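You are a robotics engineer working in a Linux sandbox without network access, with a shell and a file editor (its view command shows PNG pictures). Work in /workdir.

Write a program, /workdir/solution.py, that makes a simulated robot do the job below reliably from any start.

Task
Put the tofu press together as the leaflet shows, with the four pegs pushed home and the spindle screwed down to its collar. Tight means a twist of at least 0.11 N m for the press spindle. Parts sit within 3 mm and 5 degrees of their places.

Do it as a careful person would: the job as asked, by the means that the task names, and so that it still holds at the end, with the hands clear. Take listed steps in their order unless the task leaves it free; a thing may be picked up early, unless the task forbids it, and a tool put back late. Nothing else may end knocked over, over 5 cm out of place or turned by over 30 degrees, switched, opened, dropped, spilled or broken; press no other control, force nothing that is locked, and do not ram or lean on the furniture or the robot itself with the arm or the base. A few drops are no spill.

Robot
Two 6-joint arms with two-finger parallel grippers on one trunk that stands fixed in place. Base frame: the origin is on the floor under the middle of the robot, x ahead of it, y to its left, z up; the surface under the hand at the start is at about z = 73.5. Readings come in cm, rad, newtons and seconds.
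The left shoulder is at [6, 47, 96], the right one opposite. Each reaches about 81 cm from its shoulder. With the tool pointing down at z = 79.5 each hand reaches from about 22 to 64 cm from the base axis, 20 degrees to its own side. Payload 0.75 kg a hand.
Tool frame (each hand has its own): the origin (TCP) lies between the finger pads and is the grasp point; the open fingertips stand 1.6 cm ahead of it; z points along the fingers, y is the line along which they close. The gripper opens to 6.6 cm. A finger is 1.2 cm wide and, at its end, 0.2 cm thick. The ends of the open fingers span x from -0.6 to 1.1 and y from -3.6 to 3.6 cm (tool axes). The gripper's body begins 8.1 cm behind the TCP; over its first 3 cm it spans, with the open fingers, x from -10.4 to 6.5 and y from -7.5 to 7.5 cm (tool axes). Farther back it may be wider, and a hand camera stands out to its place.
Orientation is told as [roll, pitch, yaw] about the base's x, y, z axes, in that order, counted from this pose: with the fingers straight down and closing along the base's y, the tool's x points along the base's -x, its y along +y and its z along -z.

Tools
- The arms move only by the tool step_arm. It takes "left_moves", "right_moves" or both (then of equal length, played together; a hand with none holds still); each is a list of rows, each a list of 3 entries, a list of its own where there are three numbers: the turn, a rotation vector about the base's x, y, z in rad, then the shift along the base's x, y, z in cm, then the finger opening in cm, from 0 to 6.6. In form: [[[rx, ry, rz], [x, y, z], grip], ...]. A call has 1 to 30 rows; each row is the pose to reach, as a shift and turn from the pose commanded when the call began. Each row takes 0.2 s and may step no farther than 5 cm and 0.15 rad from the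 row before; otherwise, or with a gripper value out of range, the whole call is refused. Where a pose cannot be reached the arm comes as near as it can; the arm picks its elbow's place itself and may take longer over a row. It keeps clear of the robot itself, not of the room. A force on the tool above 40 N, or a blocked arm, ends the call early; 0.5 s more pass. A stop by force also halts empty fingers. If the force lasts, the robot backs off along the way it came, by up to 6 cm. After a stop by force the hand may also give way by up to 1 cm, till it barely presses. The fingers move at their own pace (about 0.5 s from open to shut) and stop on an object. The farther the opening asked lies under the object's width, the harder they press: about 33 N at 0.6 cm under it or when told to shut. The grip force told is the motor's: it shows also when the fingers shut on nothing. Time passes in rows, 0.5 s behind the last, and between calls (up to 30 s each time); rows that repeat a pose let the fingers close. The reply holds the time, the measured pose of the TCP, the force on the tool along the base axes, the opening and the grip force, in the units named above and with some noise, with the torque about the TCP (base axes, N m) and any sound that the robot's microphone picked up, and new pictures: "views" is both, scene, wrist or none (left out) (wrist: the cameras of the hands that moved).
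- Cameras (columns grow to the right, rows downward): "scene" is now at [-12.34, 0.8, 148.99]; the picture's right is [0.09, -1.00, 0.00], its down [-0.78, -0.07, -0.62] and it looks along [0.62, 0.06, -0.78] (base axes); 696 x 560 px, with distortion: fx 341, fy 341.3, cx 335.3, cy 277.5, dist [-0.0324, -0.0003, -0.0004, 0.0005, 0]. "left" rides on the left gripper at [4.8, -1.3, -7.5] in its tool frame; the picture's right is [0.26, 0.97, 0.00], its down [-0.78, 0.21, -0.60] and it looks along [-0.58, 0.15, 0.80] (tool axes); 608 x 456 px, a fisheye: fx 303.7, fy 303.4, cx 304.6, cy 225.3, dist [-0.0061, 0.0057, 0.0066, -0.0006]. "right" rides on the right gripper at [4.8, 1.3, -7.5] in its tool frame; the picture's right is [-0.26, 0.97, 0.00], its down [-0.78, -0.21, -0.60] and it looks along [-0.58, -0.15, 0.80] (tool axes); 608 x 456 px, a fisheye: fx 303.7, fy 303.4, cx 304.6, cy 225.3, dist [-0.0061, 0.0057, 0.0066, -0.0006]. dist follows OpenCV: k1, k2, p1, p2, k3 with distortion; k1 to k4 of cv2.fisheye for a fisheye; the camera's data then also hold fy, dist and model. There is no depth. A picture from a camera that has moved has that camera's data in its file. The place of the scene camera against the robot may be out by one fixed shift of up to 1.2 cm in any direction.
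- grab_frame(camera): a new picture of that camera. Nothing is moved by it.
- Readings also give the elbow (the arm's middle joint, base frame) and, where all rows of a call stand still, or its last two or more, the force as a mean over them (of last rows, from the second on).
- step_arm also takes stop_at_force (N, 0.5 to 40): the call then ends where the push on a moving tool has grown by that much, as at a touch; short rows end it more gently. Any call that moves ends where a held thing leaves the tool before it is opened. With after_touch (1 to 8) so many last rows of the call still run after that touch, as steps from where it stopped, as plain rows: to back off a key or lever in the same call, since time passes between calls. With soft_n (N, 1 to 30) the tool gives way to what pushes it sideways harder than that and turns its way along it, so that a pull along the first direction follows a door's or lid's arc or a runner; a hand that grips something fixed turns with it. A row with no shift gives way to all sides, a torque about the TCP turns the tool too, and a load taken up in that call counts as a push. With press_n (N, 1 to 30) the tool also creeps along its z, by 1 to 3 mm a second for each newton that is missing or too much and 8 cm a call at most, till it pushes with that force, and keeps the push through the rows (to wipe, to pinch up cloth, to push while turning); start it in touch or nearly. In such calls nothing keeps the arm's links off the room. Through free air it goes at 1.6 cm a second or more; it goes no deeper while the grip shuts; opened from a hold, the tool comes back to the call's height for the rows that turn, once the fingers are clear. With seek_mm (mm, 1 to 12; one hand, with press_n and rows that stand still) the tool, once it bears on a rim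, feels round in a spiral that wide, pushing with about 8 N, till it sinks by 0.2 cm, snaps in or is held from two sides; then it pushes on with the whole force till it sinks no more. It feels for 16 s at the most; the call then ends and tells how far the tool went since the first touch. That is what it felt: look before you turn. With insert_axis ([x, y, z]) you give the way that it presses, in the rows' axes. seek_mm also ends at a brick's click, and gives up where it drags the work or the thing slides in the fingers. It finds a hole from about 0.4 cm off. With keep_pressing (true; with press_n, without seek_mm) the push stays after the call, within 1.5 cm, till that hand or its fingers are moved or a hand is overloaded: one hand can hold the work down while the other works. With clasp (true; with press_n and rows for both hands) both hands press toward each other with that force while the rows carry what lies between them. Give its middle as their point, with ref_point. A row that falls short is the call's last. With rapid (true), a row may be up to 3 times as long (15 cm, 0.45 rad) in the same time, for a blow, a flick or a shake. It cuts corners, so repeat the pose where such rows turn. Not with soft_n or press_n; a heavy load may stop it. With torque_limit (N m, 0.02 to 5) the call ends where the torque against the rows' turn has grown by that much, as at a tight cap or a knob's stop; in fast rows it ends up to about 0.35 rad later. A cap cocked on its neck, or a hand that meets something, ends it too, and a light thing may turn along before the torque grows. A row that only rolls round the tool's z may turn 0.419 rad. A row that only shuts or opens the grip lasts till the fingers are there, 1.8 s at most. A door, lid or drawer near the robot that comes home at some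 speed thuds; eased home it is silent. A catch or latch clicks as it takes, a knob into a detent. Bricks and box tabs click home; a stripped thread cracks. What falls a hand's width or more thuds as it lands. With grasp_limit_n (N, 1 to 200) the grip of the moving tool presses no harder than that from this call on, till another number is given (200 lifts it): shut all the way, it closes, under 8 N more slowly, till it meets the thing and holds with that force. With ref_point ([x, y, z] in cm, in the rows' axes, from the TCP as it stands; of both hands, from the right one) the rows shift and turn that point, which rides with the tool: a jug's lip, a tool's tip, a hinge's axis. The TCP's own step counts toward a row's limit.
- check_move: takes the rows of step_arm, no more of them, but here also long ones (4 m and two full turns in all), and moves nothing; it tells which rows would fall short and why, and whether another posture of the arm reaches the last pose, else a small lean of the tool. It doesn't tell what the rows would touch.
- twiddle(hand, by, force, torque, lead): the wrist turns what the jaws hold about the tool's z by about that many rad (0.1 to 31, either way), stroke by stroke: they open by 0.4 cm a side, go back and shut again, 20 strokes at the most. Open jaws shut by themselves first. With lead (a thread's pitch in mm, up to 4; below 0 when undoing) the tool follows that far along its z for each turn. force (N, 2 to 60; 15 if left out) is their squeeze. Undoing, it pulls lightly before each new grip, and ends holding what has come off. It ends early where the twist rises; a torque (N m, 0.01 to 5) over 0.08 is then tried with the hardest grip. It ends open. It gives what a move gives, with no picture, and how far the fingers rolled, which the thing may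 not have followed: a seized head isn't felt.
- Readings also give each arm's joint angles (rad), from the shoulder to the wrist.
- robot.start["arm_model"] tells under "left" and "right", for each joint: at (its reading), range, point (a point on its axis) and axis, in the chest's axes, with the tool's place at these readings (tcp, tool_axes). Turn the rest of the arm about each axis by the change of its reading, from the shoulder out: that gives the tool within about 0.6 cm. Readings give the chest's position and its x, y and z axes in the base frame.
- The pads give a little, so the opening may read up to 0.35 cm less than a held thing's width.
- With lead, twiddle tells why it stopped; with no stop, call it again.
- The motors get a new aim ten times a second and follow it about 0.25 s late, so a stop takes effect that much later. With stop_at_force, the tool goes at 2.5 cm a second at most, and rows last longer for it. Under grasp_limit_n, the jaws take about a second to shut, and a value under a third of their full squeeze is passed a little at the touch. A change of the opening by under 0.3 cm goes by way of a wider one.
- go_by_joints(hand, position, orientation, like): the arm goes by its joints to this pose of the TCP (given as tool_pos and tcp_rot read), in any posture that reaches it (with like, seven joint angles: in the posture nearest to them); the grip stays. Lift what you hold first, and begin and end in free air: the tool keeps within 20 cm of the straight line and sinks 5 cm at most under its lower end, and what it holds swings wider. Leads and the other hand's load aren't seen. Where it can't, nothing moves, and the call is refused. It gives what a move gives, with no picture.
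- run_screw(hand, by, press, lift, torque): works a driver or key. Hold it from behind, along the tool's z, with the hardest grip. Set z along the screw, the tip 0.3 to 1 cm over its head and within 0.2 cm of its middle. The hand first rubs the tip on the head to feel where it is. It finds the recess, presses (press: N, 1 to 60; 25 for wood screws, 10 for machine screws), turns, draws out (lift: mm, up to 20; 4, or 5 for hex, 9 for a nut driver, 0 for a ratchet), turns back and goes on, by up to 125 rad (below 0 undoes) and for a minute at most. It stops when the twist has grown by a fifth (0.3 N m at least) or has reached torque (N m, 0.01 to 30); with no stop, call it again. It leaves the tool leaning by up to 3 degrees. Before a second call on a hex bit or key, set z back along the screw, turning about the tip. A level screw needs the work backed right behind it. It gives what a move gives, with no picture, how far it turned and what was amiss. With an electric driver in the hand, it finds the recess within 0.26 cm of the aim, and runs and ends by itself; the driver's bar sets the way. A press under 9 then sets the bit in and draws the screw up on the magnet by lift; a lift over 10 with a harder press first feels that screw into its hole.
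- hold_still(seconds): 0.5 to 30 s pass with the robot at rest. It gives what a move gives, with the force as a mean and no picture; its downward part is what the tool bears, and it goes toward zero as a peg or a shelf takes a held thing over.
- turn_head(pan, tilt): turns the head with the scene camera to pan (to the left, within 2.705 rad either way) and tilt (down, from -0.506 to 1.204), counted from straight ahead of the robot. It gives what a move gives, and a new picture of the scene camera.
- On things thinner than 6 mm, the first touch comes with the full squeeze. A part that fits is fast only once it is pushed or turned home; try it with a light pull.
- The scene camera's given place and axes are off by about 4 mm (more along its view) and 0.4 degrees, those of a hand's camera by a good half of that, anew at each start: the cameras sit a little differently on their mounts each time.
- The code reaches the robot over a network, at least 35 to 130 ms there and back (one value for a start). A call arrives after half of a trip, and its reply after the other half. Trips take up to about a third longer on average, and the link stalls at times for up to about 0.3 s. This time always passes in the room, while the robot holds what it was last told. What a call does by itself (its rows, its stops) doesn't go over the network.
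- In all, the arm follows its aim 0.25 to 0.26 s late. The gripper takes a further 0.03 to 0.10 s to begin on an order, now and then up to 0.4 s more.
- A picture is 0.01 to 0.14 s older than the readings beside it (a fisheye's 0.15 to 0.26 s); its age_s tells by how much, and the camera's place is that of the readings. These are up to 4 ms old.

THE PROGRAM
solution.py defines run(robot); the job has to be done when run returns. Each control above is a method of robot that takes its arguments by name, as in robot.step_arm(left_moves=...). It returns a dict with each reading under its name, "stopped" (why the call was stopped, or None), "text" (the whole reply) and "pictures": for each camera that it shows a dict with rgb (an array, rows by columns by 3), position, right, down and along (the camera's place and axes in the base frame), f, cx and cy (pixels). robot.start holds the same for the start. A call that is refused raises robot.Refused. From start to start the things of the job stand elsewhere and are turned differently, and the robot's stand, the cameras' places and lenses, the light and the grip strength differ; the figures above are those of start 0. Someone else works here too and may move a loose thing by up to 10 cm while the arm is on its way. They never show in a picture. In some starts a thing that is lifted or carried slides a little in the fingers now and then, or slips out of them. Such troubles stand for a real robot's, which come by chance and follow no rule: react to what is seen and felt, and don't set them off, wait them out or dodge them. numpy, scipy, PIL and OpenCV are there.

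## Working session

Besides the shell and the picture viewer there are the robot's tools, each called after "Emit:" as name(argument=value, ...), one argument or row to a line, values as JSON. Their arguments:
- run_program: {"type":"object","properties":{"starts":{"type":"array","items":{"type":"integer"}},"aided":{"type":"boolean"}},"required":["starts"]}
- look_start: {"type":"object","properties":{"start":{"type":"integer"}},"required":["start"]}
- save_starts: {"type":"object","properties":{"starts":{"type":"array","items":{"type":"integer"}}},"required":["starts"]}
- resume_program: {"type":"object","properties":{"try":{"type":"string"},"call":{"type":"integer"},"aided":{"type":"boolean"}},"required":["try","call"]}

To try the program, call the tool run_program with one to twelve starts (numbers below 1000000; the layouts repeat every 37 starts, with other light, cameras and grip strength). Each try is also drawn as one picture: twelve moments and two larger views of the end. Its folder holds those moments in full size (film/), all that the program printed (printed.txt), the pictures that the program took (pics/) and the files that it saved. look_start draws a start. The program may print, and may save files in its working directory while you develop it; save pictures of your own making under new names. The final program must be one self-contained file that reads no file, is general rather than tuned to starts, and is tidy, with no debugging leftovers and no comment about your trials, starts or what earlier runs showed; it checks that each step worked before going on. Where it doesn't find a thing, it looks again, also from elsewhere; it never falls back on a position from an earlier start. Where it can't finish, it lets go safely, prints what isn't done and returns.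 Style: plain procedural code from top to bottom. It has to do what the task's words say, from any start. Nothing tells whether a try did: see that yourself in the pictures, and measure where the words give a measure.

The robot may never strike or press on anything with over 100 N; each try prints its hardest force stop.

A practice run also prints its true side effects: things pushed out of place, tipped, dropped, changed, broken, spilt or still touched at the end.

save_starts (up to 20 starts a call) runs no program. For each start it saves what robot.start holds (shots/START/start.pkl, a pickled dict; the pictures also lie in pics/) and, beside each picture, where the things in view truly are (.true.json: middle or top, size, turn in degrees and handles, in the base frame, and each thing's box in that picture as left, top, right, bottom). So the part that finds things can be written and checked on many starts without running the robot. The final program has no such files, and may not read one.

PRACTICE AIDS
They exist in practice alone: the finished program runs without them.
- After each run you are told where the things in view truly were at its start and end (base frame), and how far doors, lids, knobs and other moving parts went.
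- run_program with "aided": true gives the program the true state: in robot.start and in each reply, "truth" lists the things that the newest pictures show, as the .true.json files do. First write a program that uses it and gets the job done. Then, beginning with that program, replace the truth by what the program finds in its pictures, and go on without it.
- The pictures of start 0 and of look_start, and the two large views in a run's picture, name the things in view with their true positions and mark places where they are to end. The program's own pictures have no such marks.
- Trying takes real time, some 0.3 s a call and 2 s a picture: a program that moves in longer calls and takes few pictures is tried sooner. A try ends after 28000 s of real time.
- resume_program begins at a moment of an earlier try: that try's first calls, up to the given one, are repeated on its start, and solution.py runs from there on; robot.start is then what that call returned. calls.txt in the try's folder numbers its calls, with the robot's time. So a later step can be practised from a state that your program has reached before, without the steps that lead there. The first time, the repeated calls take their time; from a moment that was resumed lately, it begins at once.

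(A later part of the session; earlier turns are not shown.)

```bash
cd /workdir && ls && wc -l src/* dev/*.py && cat build.py && cat src/10_math* src/20_models*
```

```text
build.py
dev
pics
runs
shots
solution.py
src
start0
   166 src/10_math.py
   161 src/20_models.py
   132 src/30_state.py
   215 src/40_vision.py
   183 src/45_search.py
   266 src/50_plan.py
   119 src/60_motion.py
   105 src/65_look.py
   258 src/70_task.py
    11 dev/an1.py
    66 dev/ba.py
    22 dev/ba2.py
    33 dev/cam.py
    35 dev/dv.py
    16 dev/err.py
    26 dev/err2.py
    39 dev/fing.py
    23 dev/fr.py
    15 dev/furn.py
    64 dev/geo0.py
    25 dev/grip.py
    21 dev/lay.py
    34 dev/lib0.py
    80 dev/lib1.py
  1605 dev/sol.py
     1 dev/stop1.py
    56 dev/stub.py
    14 dev/t1.py
    27 dev/t2.py
    15 dev/t3.py
    10 dev/t4.py
    70 dev/tail.py
   118 dev/vis0.py
  4031 total
import glob,sys
src=''.join(open(f).read() for f in sorted(glob.glob('/workdir/src/*.py'))).rstrip()+'\n'
open('/workdir/dev/sol.py','w').write(src)
if len(sys.argv)>1:
    open('/workdir/solution.py','w').write(src+''.join('\n\n'+open(f'/workdir/dev/{t}.py').read() for t in sys.argv[1:] if t!='final'))
print(src.count('\n'),'lines')
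"""Put the tofu press together in the order of its leaflet.

Every part, both hands and the three cameras are nodes of one pose estimate. Pictures correct
it by matching the edges of solid models, and each grasp, handover and insertion is planned
from it and then checked against new pictures. Lengths are in cm, angles in rad, and poses are
4 x 4 matrices.
"""
import cv2
import numpy as np
from scipy.sparse.csgraph import dijkstra
from scipy.spatial.transform import Rotation

HANDS = ("left", "right")
OTHER = {"left": "right", "right": "left"}
SIDE = {"left": 1, "right": -1}
BOTH = (-1, 1)
X, Y, Z = 0, 1, 2
PI = np.pi
EYE = np.eye(4)
TABLE_HEIGHT = 73.5
RANDOM = np.random.default_rng(0)
inv = np.linalg.inv


# ---------------------------------------------------------------- poses

def norm(v):
    return np.sqrt(np.einsum("...i,...i", v, v))


def unit(v):
    return v / (norm(v)[..., None] + 1e-12)


def shift(p):
    p = np.asarray(p, float)
    pose = np.zeros(p.shape[:-1] + (4, 4)) + EYE
    pose[..., :3, 3] = p
    return pose


def turn(axis, angle):
    pose = np.zeros(np.shape(angle) + (4, 4)) + EYE
    i, j = (axis + 1) % 3, (axis + 2) % 3
    pose[..., i, i] = pose[..., j, j] = np.cos(angle)
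    pose[..., j, i] = np.sin(angle)
    pose[..., i, j] = -np.sin(angle)
    return pose


def turns(count):
    """Evenly spaced turns about z."""
    return turn(Z, np.arange(count) * 2 * PI / count)


def at(pose, points):
    """Points carried by one pose or by each of many."""
    return points @ np.swapaxes(pose[..., :3, :3], -1, -2) + pose[..., None, :3, 3]


def from_step(step):
    """The pose given by a shift and a rotation vector."""
    step = np.array(step, float)
    pose = shift(step[..., :3])
    pose[..., :3, :3] = Rotation.from_rotvec(step[..., 3:]).as_matrix()
    return pose


def to_step(pose):
    return np.concatenate([pose[..., :3, 3], Rotation.from_matrix(pose[..., :3, :3]).as_rotvec()], -1)


def adjoint(pose):
    """Maps a small step in a pose's own axes to the same step in its parent's axes."""
    axes, out = pose[:3, :3], np.zeros((6, 6))
    out[:3, :3] = out[3:, 3:] = axes
    out[:3, 3:] = np.cross(pose[:3, 3], axes.T).T
    return out


def grid(*ranges):
    return np.stack(np.meshgrid(*ranges, indexing="ij"), -1).reshape(-1, len(ranges))


# ---------------------------------------------------------------- the arms

JOINT_AXES = (Z, Y, Y, Z, Y, Z)
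UPPER_ARM, FOREARM, WRIST_TO_TCP = (6.0, 0.0, 30.0), 30.0, 19.97
JOINT_LOW = np.array([-2.0, -1.2, 0.42, -2.8, 0.22, -2.9])
JOINT_HIGH = np.array([2.0, 1.19, 2.7, 2.8, 2.12, 2.9])


def shoulder(hand):
    return np.array([6.0, 47.0 * SIDE[hand], 96.0])


def arm_frames(hand, q):
    """The poses of the six joints and of the tool."""
    none = (0, 0, 0)
    pose, frames = shift(shoulder(hand)), []
    for k, link in enumerate((none, none, UPPER_ARM, (0, 0, FOREARM), none, none)):
        pose = pose @ shift(link) @ turn(JOINT_AXES[k], q[..., k])
        frames.append(pose)
    return frames + [pose @ shift((0, 0, WRIST_TO_TCP))]


def tool_pose(hand, q):
    return arm_frames(hand, q)[-1]


def joints_for(hand, pose):
    """Joint angles, elbow up, for tool poses; a pose too far away gets an elbow out of range."""
    wrist = pose[..., :3, 3] - WRIST_TO_TCP * pose[..., :3, 2] - shoulder(hand)
    upper, crank = np.hypot(UPPER_ARM[X], UPPER_ARM[Z]), np.arctan2(UPPER_ARM[X], UPPER_ARM[Z])
    bend = np.arccos(np.clip((norm(wrist) ** 2 - upper ** 2 - FOREARM ** 2) / (2 * upper * FOREARM), -1, 1))
    lean = np.arctan2(norm(wrist[..., :2]), wrist[..., Z])
    lean = lean - np.arctan2(FOREARM * np.sin(bend), upper + FOREARM * np.cos(bend))
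    waist = np.arctan2(wrist[..., Y], wrist[..., X])
    rest = turn(Y, -lean - bend) @ turn(Z, -waist) @ pose
    return np.stack([waist, lean - crank, bend + crank, np.arctan2(rest[..., 1, 2], rest[..., 0, 2]),
                     np.arccos(np.clip(rest[..., 2, 2], -1, 1)), np.arctan2(rest[..., 2, 1], -rest[..., 2, 0])], -1)


def leeway(q):
    """How far a posture is from the nearest joint limit."""
    return np.minimum(q - JOINT_LOW, JOINT_HIGH - q).min(-1)


def finger_balls():
    """Balls (x, y, z, radius) that fill the finger whose pad lies in the plane y = 0."""
    balls = []
    for z in (1.45, 1.1, 0.7, 0.2, -0.4, -1.1, -1.9, -2.9, -4.0, -5.4):
        inner, outer = max(0, -0.13 * z), min(0.92 - 0.43 * z, 2.9)
        radius = (outer - inner) / 2
        back, front = min(-0.5, -0.62 + 0.35 * z) + 0.6 * radius, 1.27 - 0.24 * z - 0.6 * radius
        balls += [(x, inner + radius, z, radius) for x in np.linspace(back, front, 4)]
    return np.array(balls + [(x, 1.9, -7.2, 1.6) for x in (-1.4, 1.4)])


def body_balls(hand):
    """Balls that fill the gripper's rail, motor, bracket and camera."""
    rail = [(x, y, -9.6, 2.0) for x in (-1.2, 1.2) for y in np.linspace(-6.2, 6.2, 6)]
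    motor = [(-1.0, 0, -13.0, 3.8), (-0.5, 0, -16.5, 3.8)]
    bracket = [(-5.5, 0, -12.5, 2.0)] + [(x, y, -12.2, 2.8) for x in (-8.0, -9.6) for y in (-0.8, 0.8)]
    return np.array(rail + motor + bracket + [(5.3, -1.4 * SIDE[hand], -8.3, 1.8)])


FINGER_BALLS = finger_balls()
HAND_BALLS = {hand: np.vstack([FINGER_BALLS, FINGER_BALLS * [1, -1, 1, 1], body_balls(hand)]) for hand in HANDS}


def hand_balls(hand, opening):
    """Centres, in the tool's axes, and radii of the hand's balls at one or many openings."""
    balls = HAND_BALLS[hand]
    jaw = np.sign(balls[:, :3]) * [0, 0.5, 0] * (np.arange(len(balls)) < 2 * len(FINGER_BALLS))[:, None]
    return balls[:, :3] + np.multiply.outer(opening, jaw), balls[:, 3]


def arm_balls(hand, q, opening):
    """Centres and radii of balls that fill the arm and the hand at one or many postures."""
    frames, (centres, radii) = arm_frames(hand, q), hand_balls(hand, opening)
    upper, fore = np.linspace((0, 0, 16), (3, 0, 30), 3), np.linspace((0, 0, 0), (0, 0, FOREARM), 9)
    centres = np.concatenate([at(frames[1], upper), at(frames[2], fore), at(frames[6], centres)], -2)
    return centres, np.r_[[5.5] * len(upper), [4.5] * len(fore), radii]


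# ---------------------------------------------------------------- solid models

UNKNOWN, BLUE, WHITE, PALE, RED, DARK = range(6)
# Per material: log red/blue, log red/green, and log brightness against the mat's.
COLOURS = np.array([[0, 0, 0], [-0.5, -0.24, 0], [0, 0, 0.3], [0.4, 0.14, 0.2], [0.61, 0.3, -0.4], [0.3, 0.21, -0.5]])

PLATE, SOCKET_X, SOCKET_TOP, SLAT_X, LONG_Y, SHORT_X = 2.0, 11.54, 5.6, 3.11, 5.07, 6.54
SHOULDER_Z, LOWER_HOLE, UPPER_HOLE, BEAM_TOP = 13.0, 2.03, 16.7, 2.2
PEG_SHANK, THREAD_Z, COLLAR_Z, KNOB_Z, KNOB_TOP, KNOB_FLATS = 4.6, 3.3, 5.1, 6.6, 8.5, 3.85


def box(x, y, low, high, length, width, material, rotation=EYE):
    half = np.array([length, width, high - low]) / 2
    return shift((x, y, (low + high) / 2)) @ rotation, half, False, material


def post(x, y, low, high, radius, material):
    return shift((x, y, (low + high) / 2)), np.array([radius, radius, (high - low) / 2]), True, material


def ring(centre, radius, rotation=EYE):
    """Points and directions along the rim of a hole."""
    rim = shift(centre) @ rotation @ turns(max(8, int(22 * radius))) @ shift((radius, 0, 0))
    return rim[:, :3, 3], rim[:, :3, Y]


def material_at(solids, points):
    found = np.full(len(points), -1)
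    for frame, half, is_round, material in solids:
        u = np.abs(at(inv(frame), points)) / half
        found[(u.max(1) <= 1) & (norm(u[:, :2]) * is_round <= 1)] = material
    return found


def solid_edges(half, is_round):
    """Points on a solid's edges, with the edges' directions and the normals of both faces."""
    edges, axes = [], np.eye(3)
    if is_round:
        for end in BOTH:
            points, along = ring((0, 0, end * half[Z]), half[X])
            edges.append((points, along, unit(points * [1, 1, 0]), unit(points * [0, 0, 1])))
    else:
        for k, a, b in grid(range(3), BOTH, BOTH):
            one, two = a * axes[k - 1], b * axes[k - 2]
            count = int(np.clip(half[k] / 0.17, 1, 24))
            points = (np.linspace(-1, 1, 2 * count + 1)[1::2, None] * axes[k] + one + two) * half
            edges.append(np.broadcast_arrays(points, axes[k], one, two))
    return [np.vstack(column) for column in zip(*edges)]


def shape(solids, rings=(), scenery=()):
    """A model: its solids, its outer edges, and points that fill it. Scenery gives no edges."""
    edges = list(rings)
    for frame, half, is_round, material in solids:
        points, along, one, two = solid_edges(half, is_round)
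        beside = [material_at(solids, at(frame, points + 0.01 * way)) for way in (one + two, one - two, two - one)]
        outer = (np.array(beside) != material).all(0)
        edges.append((at(frame, points[outer]), along[outer] @ frame[:3, :3].T))
    points, along = (np.vstack(column) for column in zip(*edges))
    cloud = RANDOM.uniform(points.min(0), points.max(0), (3000, 3))
    cloud = cloud[material_at(solids, cloud) >= 0][:240]
    frames, half, is_round, material = (np.array(column) for column in zip(*solids, *scenery))
    return dict(frames=frames, half=half, round=is_round, material=material, points=points, along=along,
                cloud=cloud, cloud_material=material_at(solids, cloud))


def mat_shape():
    """The work mat, from the middle of its top, with the fixtures on and around it."""
    scenery = [box(7.5, -8.5, -5, -1.2, 75, 130, PALE), box(-5.5, -63, -1.2, 9.0, 40, 29, UNKNOWN),
               box(17.0, 22.5, -1.8, 28, 0.5, 42, UNKNOWN, turn(Y, 0.48)), box(37, -53, -1.2, 9, 18, 28, UNKNOWN)]
    scenery += [box(0, 59, -1.2, 70, 120, 2, UNKNOWN)]
    scenery += [box(x, -27.5, 0, top, 0.6, 19, WHITE) for x, top in ((-24.1, 0.9), (-19.9, 1.3))]
    scenery += [box(x, 34.2, 0, 1.5, 1.0, 17, WHITE) for x in (-13.5, -7.5)]
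    scenery += [box(1.5, y, 0, 2, 3.6, 5.2, WHITE) for y in (-22, -29.5)]
    scenery += [post(x, -38.8, 0, 1.5, 1.3, WHITE) for x in (1.5, -11)]
    return shape([box(0, 0, -1.2, 0, 56, 90, BLUE)], scenery=scenery)


def bed_shape():
    solids, rings = [box(0, 0, 0, PLATE, 28, 16, PALE)], []
    for a, b in grid(BOTH, BOTH):
        solids += [box(a * SOCKET_X + b * 1.945, 0, PLATE, SOCKET_TOP, 0.77, 3.68, RED),
                   box(a * SOCKET_X, b * 1.45, PLATE, SOCKET_TOP, 3.12, 0.78, RED),
                   box(0, a * LONG_Y + b * 0.82, PLATE, PLATE + 0.67, 9, 0.35, RED),
                   box(a * 8.92, b * LONG_Y, PLATE, PLATE + 0.67, 0.35, 1.56, RED),
                   post(a * SLAT_X, b * 2.2, PLATE, PLATE + 1.02, 0.39, RED)]
        rings.append(ring((a * SOCKET_X, b * 1.84, PLATE + LOWER_HOLE), 0.45, turn(X, PI / 2)))
    return shape(solids, rings)


def upright_shape():
    return shape([box(0, 0, 0, SHOULDER_Z, 3, 2, RED), box(0, 0, SHOULDER_Z, 17.6, 1.8, 2, RED)],
                 [ring((0, y, z), 0.45, turn(X, PI / 2)) for y in BOTH for z in (LOWER_HOLE, UPPER_HOLE)])


def beam_shape():
    solids, end = [box(0, 0, 0, BEAM_TOP, 2 * SOCKET_X - 1.95, 3.6, RED)], 14 - SOCKET_X - 0.975
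    solids += [box(a * (14 - end / 2), 0, 0, BEAM_TOP, end, 3.6, RED) for a in BOTH]
    solids += [box(a * SOCKET_X, b * 1.4325, 0, BEAM_TOP, 1.95, 0.735, RED) for a in BOTH for b in BOTH]
    return shape(solids, [ring((0, 0, z), 0.97) for z in (0, BEAM_TOP)])


def slat_shape():
    drains = [ring((x, y, 1.6), 0.18) for x in (-1.4, 1.4) for y in (-3, -1.5, 0, 1.5, 3)]
    return shape([box(0, 0, 0, 1.6, 4.6, 7.8, PALE)], drains + [ring((0, y, 1.6), 0.455) for y in (-2.2, 2.2)])


def side_shape(length, notch, notch_low):
    """A side of the mould, with two notches through its upper or its lower half."""
    end = length / 2 - notch - 0.61
    return shape([box(0, 0, 3 - notch_low, 6 - notch_low, length, 1.1, PALE),
                  box(0, 0, notch_low, notch_low + 3, 2 * notch - 1.22, 1.1, PALE)]
                 + [box(a * (length - end) / 2, 0, notch_low, notch_low + 3, end, 1.1, PALE) for a in BOTH])


def spindle_shape():
    knob = [box(0, 0, KNOB_Z, KNOB_TOP, KNOB_FLATS / 3 ** 0.5, KNOB_FLATS, RED, third) for third in turns(3)]
    return shape([post(0, 0, 0, THREAD_Z, 0.75, RED), post(0, 0, THREAD_Z, COLLAR_Z, 0.85, RED),
                  post(0, 0, COLLAR_Z, KNOB_Z, 1.35, RED)] + knob)


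SHAPES = {
    "mat": mat_shape(), "bed": bed_shape(), "upright": upright_shape(), "beam": beam_shape(), "slat": slat_shape(),
    "long side": side_shape(17.2, SHORT_X, 3), "short side": side_shape(14.2, LONG_Y, 0), "spindle": spindle_shape(),
    "lid": shape([box(0, 0, 0, 1.1, 11.6, 8.6, PALE), box(0, 0, 1.1, 5.2, 6, 2.8, RED)], [ring((0, 0, 5.2), 0.67)]),
    "block": shape([post(0, 0, 0, 1, 0.59, RED), post(0, 0, 1, 3.7, 1.8, RED), post(0, 0, 3.7, 4, 1.5, RED)]),
    "peg": shape([post(0, 0, 0, 0.5, 0.32, DARK), post(0, 0, 0.5, PEG_SHANK, 0.4, DARK),
                  post(0, 0, PEG_SHANK, 6.8, 0.8, DARK)]),
}
# Per kind of part, largest first: how many there are, how many turns about z leave it the same,
# and the turns by which it can rest on a flat surface, the usual one first.
ON_FACE = [turn(X, PI / 2)]
KINDS = {
    "bed": (1, 2, [EYE]),
    "beam": (1, 2, [EYE] + ON_FACE),
    "long side": (2, 2, [EYE] + ON_FACE),
    "short side": (2, 2, [EYE] + ON_FACE),
    "lid": (1, 2, [EYE, turn(X, 2.19)]),
    "upright": (2, 2, [EYE, turn(Y, PI / 2)] + ON_FACE),
    "slat": (2, 2, [EYE, turn(Y, PI / 2)]),
    "spindle": (1, 6, [EYE, turn(X, PI), turn(X, 1.39)]),
    "block": (1, 24, [EYE, turn(X, PI), turn(X, 0.69)] + ON_FACE),
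    "peg": (4, 24, [turn(X, 1.48)]),
}
PARTS = {f"{kind} {k + 1}" if count > 1 else kind: kind for kind, (count, _, _) in KINDS.items() for k in range(count)}
# Where the racks on the mat hold their parts.
RACK_SLOTS = {
    "short side": [shift((-10.5, y, 0.3)) for y in (27.5, 32)],
    "long side": [shift((-10.5, y, 0.3)) for y in (36.5, 41)],
    "peg": [shift((-18.4, y, 1.7)) @ turn(Y, -PI / 2) for y in (-20, -25, -30, -35)],
}


def model(name):
    return SHAPES[PARTS.get(name, name)]


def symmetries(name):
    return turns(KINDS[PARTS[name]][1])
```

```bash
cd /workdir && cat src/30_state* src/40_vision*
```

```text
# ---------------------------------------------------------------- the pose estimate

# A node has a pose in its parent's axes and six slots in the covariance. A hand hangs on its
# arm's joint readings plus their unknown offsets; its own pose is the small error left over.
NAMES = [hand + end for hand in HANDS for end in (" joints", "", " camera")] + ["scene camera", "mat", *PARTS]
SLOTS = {name: slice(6 * k, 6 * k + 6) for k, name in enumerate(NAMES)}
SIZE = 6 * len(NAMES)
COVARIANCE = np.zeros((SIZE, SIZE))
PARENT, LOCAL = {}, {}
ARMS = {hand: {} for hand in HANDS}
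WANDER = np.array([0.12, 0.12, 0.12, 0.0035, 0.0035, 0.0035])


def locate(name):
    """A node's pose in the base frame, and how that pose moves with the estimate's slots."""
    slope = np.zeros((6, SIZE))
    if name is None:
        return EYE, slope
    if name.endswith("joints"):
        hand = name.split()[0]
        frames = arm_frames(hand, ARMS[hand]["read"] + LOCAL[name])
        axes = np.array([frame[:3, axis] for frame, axis in zip(frames, JOINT_AXES)])
        slope[:, SLOTS[name]] = np.hstack([np.cross([frame[:3, 3] for frame in frames[:6]], axes), axes]).T
        return frames[6], slope
    pose, slope = locate(PARENT[name])
    pose = pose @ LOCAL[name]
    slope[:, SLOTS[name]] = adjoint(pose)
    return pose, slope


def pose_of(name):
    return locate(name)[0]


def relative(name, base):
    """A node's pose in another's axes, and how it moves in its own axes with the slots."""
    (pose, slope), (base_pose, base_slope) = locate(name), locate(base)
    return inv(base_pose) @ pose, adjoint(inv(pose)) @ (slope - base_slope)


def posture(hand):
    return joints_for(hand, pose_of(hand))


def bodies():
    return [name for name in ("mat", *PARTS) if name in PARENT]


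def held_by(hand):
    return next((name for name in PARTS if PARENT.get(name) == hand), None)


def nudge(step):
    for name in PARENT:
        part = step[SLOTS[name]]
        if part.any():
            LOCAL[name] = LOCAL[name] + part if name.endswith("joints") else LOCAL[name] @ from_step(part)


def loosen(name, spread, frame=None):
    """Add uncertainty to a node, along and about the axes of a frame (its own by default)."""
    carry = np.eye(6) if frame is None else adjoint(inv(pose_of(name)) @ frame)
    COVARIANCE[SLOTS[name], SLOTS[name]] += (carry * np.square(spread)) @ carry.T


def put(name, parent, pose, spread):
    """Start a node afresh at a pose in the base frame, uncertain along the base's axes."""
    PARENT[name], LOCAL[name] = parent, inv(pose_of(parent)) @ pose
    COVARIANCE[SLOTS[name]] = COVARIANCE[:, SLOTS[name]] = 0
    loosen(name, spread, shift(pose[:3, 3]))


def attach(name, parent):
    """Let a part ride on another node from now on."""
    change = np.eye(SIZE)
    LOCAL[name], change[SLOTS[name]] = relative(name, parent)
    PARENT[name] = parent
    COVARIANCE[:] = change @ COVARIANCE @ change.T


def constrain(name, base, expected, spread):
    """Take in that a node is at an expected pose in another's axes, within a spread."""
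    pose, slope = relative(name, base)
    gain = COVARIANCE @ slope.T @ inv(slope @ COVARIANCE @ slope.T + np.diag(np.square(spread)))
    nudge(gain @ to_step(inv(pose) @ expected))
    COVARIANCE[:] -= gain @ slope @ COVARIANCE


def wander(hand, amount):
    """Forget part of what is known of a hand's leftover error, as its arm has moved."""
    keep = np.exp(-amount)
    LOCAL[hand] = from_step(keep * to_step(LOCAL[hand]))
    COVARIANCE[SLOTS[hand]] *= keep
    COVARIANCE[:, SLOTS[hand]] *= keep
    loosen(hand, WANDER * np.sqrt(1 - keep ** 2))


def remember():
    return dict(PARENT), dict(LOCAL), COVARIANCE.copy()


def restore(state):
    PARENT.clear()
    PARENT.update(state[0])
    LOCAL.update(state[1])
    COVARIANCE[:] = state[2]


def read_joints(reply, hand):
    roll, pitch, yaw = reply[hand + "_tcp_rot"]
    pose = shift(reply[hand + "_tool_pos"]) @ turn(Z, yaw) @ turn(Y, pitch) @ turn(X, roll) @ turn(Y, PI)
    return joints_for(hand, pose)


def stated_pose(picture):
    pose = shift(picture["position"])
    pose[:3, :3] = np.transpose([picture["right"], picture["down"], picture["along"]])
    return from_step(to_step(pose))


def begin_estimate(start):
    PARENT.clear()
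    COVARIANCE[:] = 0
    for hand in HANDS:
        joints, read = hand + " joints", read_joints(start, hand)
        ARMS[hand].update(read=read, width=start[hand + "_grip_width"])
        PARENT[joints], LOCAL[joints] = None, np.zeros(6)
        COVARIANCE[SLOTS[joints], SLOTS[joints]] = np.diag(np.square([0.025, 0.015, 0.015, 0.05, 0.03, 0.04]))
        put(hand, joints, tool_pose(hand, read), WANDER)
        put(hand + " camera", hand, stated_pose(start["pictures"][hand]), [0.25] * 3 + [0.005] * 3)


# ---------------------------------------------------------------- matching edges

def project(picture, points):
    """Pixels of points given in the camera's axes."""
    k, x, y, z = picture["dist"], points[..., X], points[..., Y], points[..., Z]
    if picture["model"] == "fisheye":
        off = np.hypot(x, y) + 1e-9
        angle = np.arctan2(off, z)
        a2 = angle * angle
        scale = angle * (1 + a2 * (k[0] + a2 * (k[1] + a2 * (k[2] + a2 * k[3])))) / off
        u, v = x * scale, y * scale
    else:
        x, y = x / z, y / z
        r2 = x * x + y * y
        scale = 1 + r2 * (k[0] + r2 * (k[1] + r2 * k[4]))
        u = x * scale + 2 * k[2] * x * y + k[3] * (r2 + 2 * x * x)
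        v = y * scale + 2 * k[3] * x * y + k[2] * (r2 + 2 * y * y)
    return np.stack([picture["cx"] + picture["f"] * u, picture["cy"] + picture["fy"] * v], -1)


def in_frame(picture, points, pixels):
    height, width = picture["rgb"].shape[:2]
    return ((pixels > 4) & (pixels < (width - 5, height - 5))).all(-1) & (points[..., Z] > 0.53 * norm(points))


def camera_pose(picture):
    return pose_of(picture["node"]) @ picture["offset"]


def prepare(picture, camera):
    """A picture with its linear colours and with the arms as its camera has them before it."""
    picture = dict(picture, camera=camera, node=camera + " camera", offset=EYE)
    picture["linear"] = cv2.GaussianBlur((picture["rgb"].astype(np.float32) / 255) ** 2.2, (0, 0), 0.6)
    picture["balls"] = arms_before(camera, camera_pose(picture), {hand: posture(hand) for hand in HANDS})
    return picture


def arms_before(camera, view, postures):
    """The balls of both arms in a camera's axes, without the one that the camera is in."""
    balls = []
    for hand in HANDS:
        centres, radii = arm_balls(hand, postures[hand], ARMS[hand]["width"])
        balls.append(np.c_[at(inv(view), centres), radii + (0.15 if hand == camera else 0.25)])
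    balls = np.vstack(balls)
    return balls[norm(balls[:, :3]) > balls[:, 3] + 1]


def arm_depth(balls, rays):
    """How far each ray runs before it meets an arm."""
    along = rays @ balls[:, :3].T
    return np.where(along > np.sqrt(norm(balls[:, :3]) ** 2 - balls[:, 3] ** 2), along, 1e3).min(1)


def solids_in(view, names):
    """The solids of the named bodies in a camera's axes."""
    solids = {key: np.concatenate([model(name)[key] for name in names]) for key in ("half", "round", "material")}
    solids["frames"] = np.concatenate([inv(view) @ pose_of(name) @ model(name)["frames"] for name in names])
    solids["material"] = np.r_[solids["material"], UNKNOWN]
    return solids


def cast(solids, rays, shrink=0.0):
    """Per ray from the camera: the distance to the first solid, and three times its number plus its face's axis."""
    half, centres = solids["half"] - shrink, solids["frames"][:, :3, 3]
    tangent = norm(centres) ** 2 - norm(half) ** 2
    ray, solid = np.nonzero(rays @ centres.T > np.where(tangent > 0, np.sqrt(np.abs(tangent)), -1e9))
    scaled = solids["frames"][:, :3, :3] / half[:, None]
    origin = -np.einsum("mi,mij->mj", centres, scaled)[solid]
    way = np.einsum("ni,nij->nj", rays[ray], scaled[solid]) + 1e-12
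    middle, extent = -origin / way, 1 / np.abs(way)
    k = solids["round"][solid]
    speed = norm(way[k, :2]) ** 2
    nearest = -(origin[k, :2] * way[k, :2]).sum(1) / speed
    chord = nearest ** 2 - (norm(origin[k, :2]) ** 2 - 1) / speed
    middle[k, :2], extent[k, :2] = nearest[:, None], (np.sign(chord) * np.sqrt(np.abs(chord)))[:, None]
    enter = middle - extent
    distance = enter.max(1)
    hits = np.nonzero((distance < (middle + extent).min(1)) & (distance > 0))[0]
    hits = hits[np.argsort(-distance[hits])]
    depth, face = np.full(len(rays), 1e3), np.full(len(rays), -3)
    depth[ray[hits]], face[ray[hits]] = distance[hits], 3 * solid[hits] + enter[hits].argmax(1)
    return depth, face


def finger_edges(opening):
    """Points and directions on the sharp edges of both fingers, in the tool's axes."""
    lines = np.array([[(-2.03, 0.52, -4), (-0.07, -0.01, 1.57)], [(-0.07, -0.01, 1.57), (0.92, -0.01, 1.555)],
                      [(0.92, 0.25, 1.555), (1.745, 1.945, -2.5)]])
    points, along = [], []
    for side, k in grid(BOTH, range(3)):
        start, end = (lines[k] + [0, opening / 2, 0]) * [1, side, 1]
        points.append(np.linspace(start, end, 14)[2:-2])
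        along.append(np.tile(unit(end - start), (10, 1)))
    return np.vstack(points), np.vstack(along)


def outline(name, view):
    """A body's edges and the outlines of its round solids, in a camera's axes."""
    pose = inv(view) @ pose_of(name)
    if name in HANDS:
        points, along = finger_edges(ARMS[name]["width"])
        return at(pose, points), along @ pose[:3, :3].T
    body = model(name)
    points, along = [at(pose, body["points"])], [body["along"] @ pose[:3, :3].T]
    wooden = body["round"] & (body["material"] >= PALE)
    for frame, (radius, _, half) in zip(pose @ body["frames"][wooden], body["half"][wooden]):
        eye = -frame[:3, 3] @ frame[:3, :3]
        heights = np.linspace(-half, half, 2 * max(1, int(half / 0.15)) + 1)[1::2]
        angles = np.arctan2(eye[Y], eye[X]) + np.multiply(BOTH, np.arccos(min(1, radius / norm(eye[:2]))))
        angle, height = grid(angles, heights).T
        points.append(at(frame, np.c_[radius * np.cos(angle), radius * np.sin(angle), height]))
        along.append(np.tile(frame[:3, Z], (len(angle), 1)))
    return np.vstack(points), np.vstack(along)


def expected_edges(picture, names):
    """The edge points of the named bodies that the picture should show."""
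    view = camera_pose(picture)
    solids, outlines = solids_in(view, bodies()), [outline(name, view) for name in names]
    owner = np.concatenate([np.full(len(points), k) for k, (points, _) in enumerate(outlines)])
    points, along = (np.vstack(column) for column in zip(*outlines))
    pixels, rays, distance = project(picture, points), unit(points), norm(points)
    finger = np.array([name in HANDS for name in names])[owner]
    own = np.array([name == picture["camera"] for name in names])[owner]
    k = np.nonzero(in_frame(picture, points, pixels) & (own | ~finger))[0]
    k = k[own[k] | (arm_depth(picture["balls"], rays[k]) > distance[k])]
    k = k[cast(solids, rays[k], 0.01)[0] > distance[k] - 0.005]
    points, pixels, across = points[k], pixels[k], unit(np.cross(rays[k], along[k]))
    tangent = 100 * (project(picture, points + 0.01 * along[k]) - pixels)
    normal = unit(tangent)[:, ::-1] * [-1, 1]
    scale = 100 * ((project(picture, points + 0.01 * across) - pixels) * normal).sum(1, keepdims=True) + 1e-9
    beside = unit(points + across / scale * np.array([-2.6, -0.3, 0.3, 2.6])[:, None, None])
    faces = cast(solids, beside.reshape(-1, 3))[1].reshape(4, -1)
    return dict(owner=owner[k], pixels=pixels, tangent=unit(tangent), normal=normal,
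                slope=np.c_[across, np.cross(points, across)] * scale,
                materials=solids["material"][faces[[0, 3]] // 3] * ~own[k],
                length=np.minimum(1, norm(tangent) / 10),
                lone=own[k] | (faces[0] == faces[1]) & (faces[2] == faces[3]))


def edges_near(picture, edges, reach):
    """Offsets and strengths of the picture's best edges across each expected edge point."""
    offsets = np.arange(-reach - 3, reach + 3.1, 0.5)
    profile = 0
    for aside in (-1.2, 0, 1.2):
        line = (edges["pixels"] + aside * edges["tangent"])[:, None] + offsets[:, None] * edges["normal"][:, None]
        profile += cv2.remap(picture["linear"], line.astype(np.float32), None, cv2.INTER_LINEAR,
                             borderMode=cv2.BORDER_REPLICATE) / 3
    rise, shade = norm(profile[:, 5:-3] - profile[:, 3:-5]), 255 * profile ** (1 / 2.2)
    contrast = (norm(shade[:, 5:-3] - shade[:, 3:-5]) / (shade[:, 4:-4, 1] + 25)) ** 2
    hue = np.log((shade[..., :1] + 6) / (shade[..., :0:-1] + 6))
    change = (COLOURS[edges["materials"][1], :2] - COLOURS[edges["materials"][0], :2])[:, None]
    telling = edges["materials"].all(0)[:, None] & (norm(change) > 0.4)
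    agreement = np.clip(2.5 * ((hue[:, 8:] - hue[:, :-8]) * change).sum(2) / (norm(change) ** 2 + 1e-6), 0.05, 1)
    strength = contrast / (contrast + 0.08 ** 2) * np.where(telling, agreement, 0.7)
    strength = strength[:, 1:-1] * ((rise[:, 1:-1] > rise[:, :-2]) & (rise[:, 1:-1] >= rise[:, 2:]))
    row, best = np.arange(len(rise))[:, None], np.argsort(-strength, axis=1)[:, :4]
    before, peak, after = rise[row, best], rise[row, best + 1], rise[row, best + 2]
    fine = 0.25 * np.clip((before - after) / (before - 2 * peak + after - 1e-9), -1, 1)
    return offsets[best + 5] + fine, strength[row, best]


def gather_edges(pictures, names, reach):
    """Expected and found edges of all pictures, and per picture and body how they move with the slots."""
    found, slopes = [], []
    located = [locate(name)[1] for name in names]
    for number, picture in enumerate(pictures):
        into_camera, own = adjoint(inv(camera_pose(picture))), locate(picture["node"])[1]
        slopes += [into_camera @ (slope - own) for slope in located]
        edges = expected_edges(picture, names)
        if len(edges["owner"]):
            found.append((edges["owner"] + number * len(names), edges["slope"], edges["length"], edges["lone"],
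                          *edges_near(picture, edges, reach)))
    return [np.concatenate(column) for column in zip(*found)], np.array(slopes)


def fit(pictures, names, reaches=(12, 6, 3)):
    """Correct the estimate by the pictures' edges.

    Returns, per body, how much of its edges should show and the share of that which was found.
    """
    total, seen, share = np.zeros(SIZE), np.zeros(len(names)), np.zeros(len(names))
    posterior = COVARIANCE
    for reach in reaches:
        found, slopes = gather_edges(pictures, names, reach)
        if not found:
            break
        group, slope, length, lone, offsets, strength = found
        member = (group == np.arange(len(slopes))[:, None]) * 1.0
        prior = (slopes @ COVARIANCE @ slopes.transpose(0, 2, 1))[group]
        spread = 1.5 * np.sqrt(np.abs(np.einsum("ni,nij,nj->n", slope, prior, slope)))
        outer = (slope[:, :, None] * slope[:, None]).reshape(-1, 36)
        weight = length * np.where(lone, 1, 0.3 if reach > 3 else 0.05)
        step = np.zeros(SIZE)
        for blur in np.geomspace(reach / 2, reach / 5, 6):
            sigma = np.clip(spread, 0.6, blur)
            miss = offsets - (slope * (slopes @ step)[group]).sum(1)[:, None]
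            pull = strength * np.exp(-0.5 * (miss / sigma[:, None]) ** 2)
            match = pull.sum(1) / (pull.sum(1) + 0.12)
            shown, matched = member @ weight, member @ (weight * match)
            trust = np.clip((matched / (shown + 1.5) - (0.2 if reach <= 3 else 0)) / 0.2, 0, 1) / (1 + matched / 80)
            noise = weight * match * trust[group] / (1.6 * sigma) ** 2
            aim = (pull * offsets).sum(1) / (pull.sum(1) + 1e-9)
            stacked = slopes.reshape(-1, SIZE).T
            information = stacked @ (((member * noise) @ outer).reshape(-1, 6, 6) @ slopes).reshape(-1, SIZE)
            posterior = np.linalg.solve(np.eye(SIZE) + COVARIANCE @ information, COVARIANCE)
            step = posterior @ (stacked @ ((member * (noise * aim)) @ slope).ravel() + information @ total) - total
        nudge(step)
        total += step
        seen = shown.reshape(len(pictures), -1).sum(0)
        share = matched.reshape(len(pictures), -1).sum(0) / (seen + 1e-9)
    COVARIANCE[:] = (posterior + posterior.T) / 2
    return dict(zip(names, zip(seen, share)))
```

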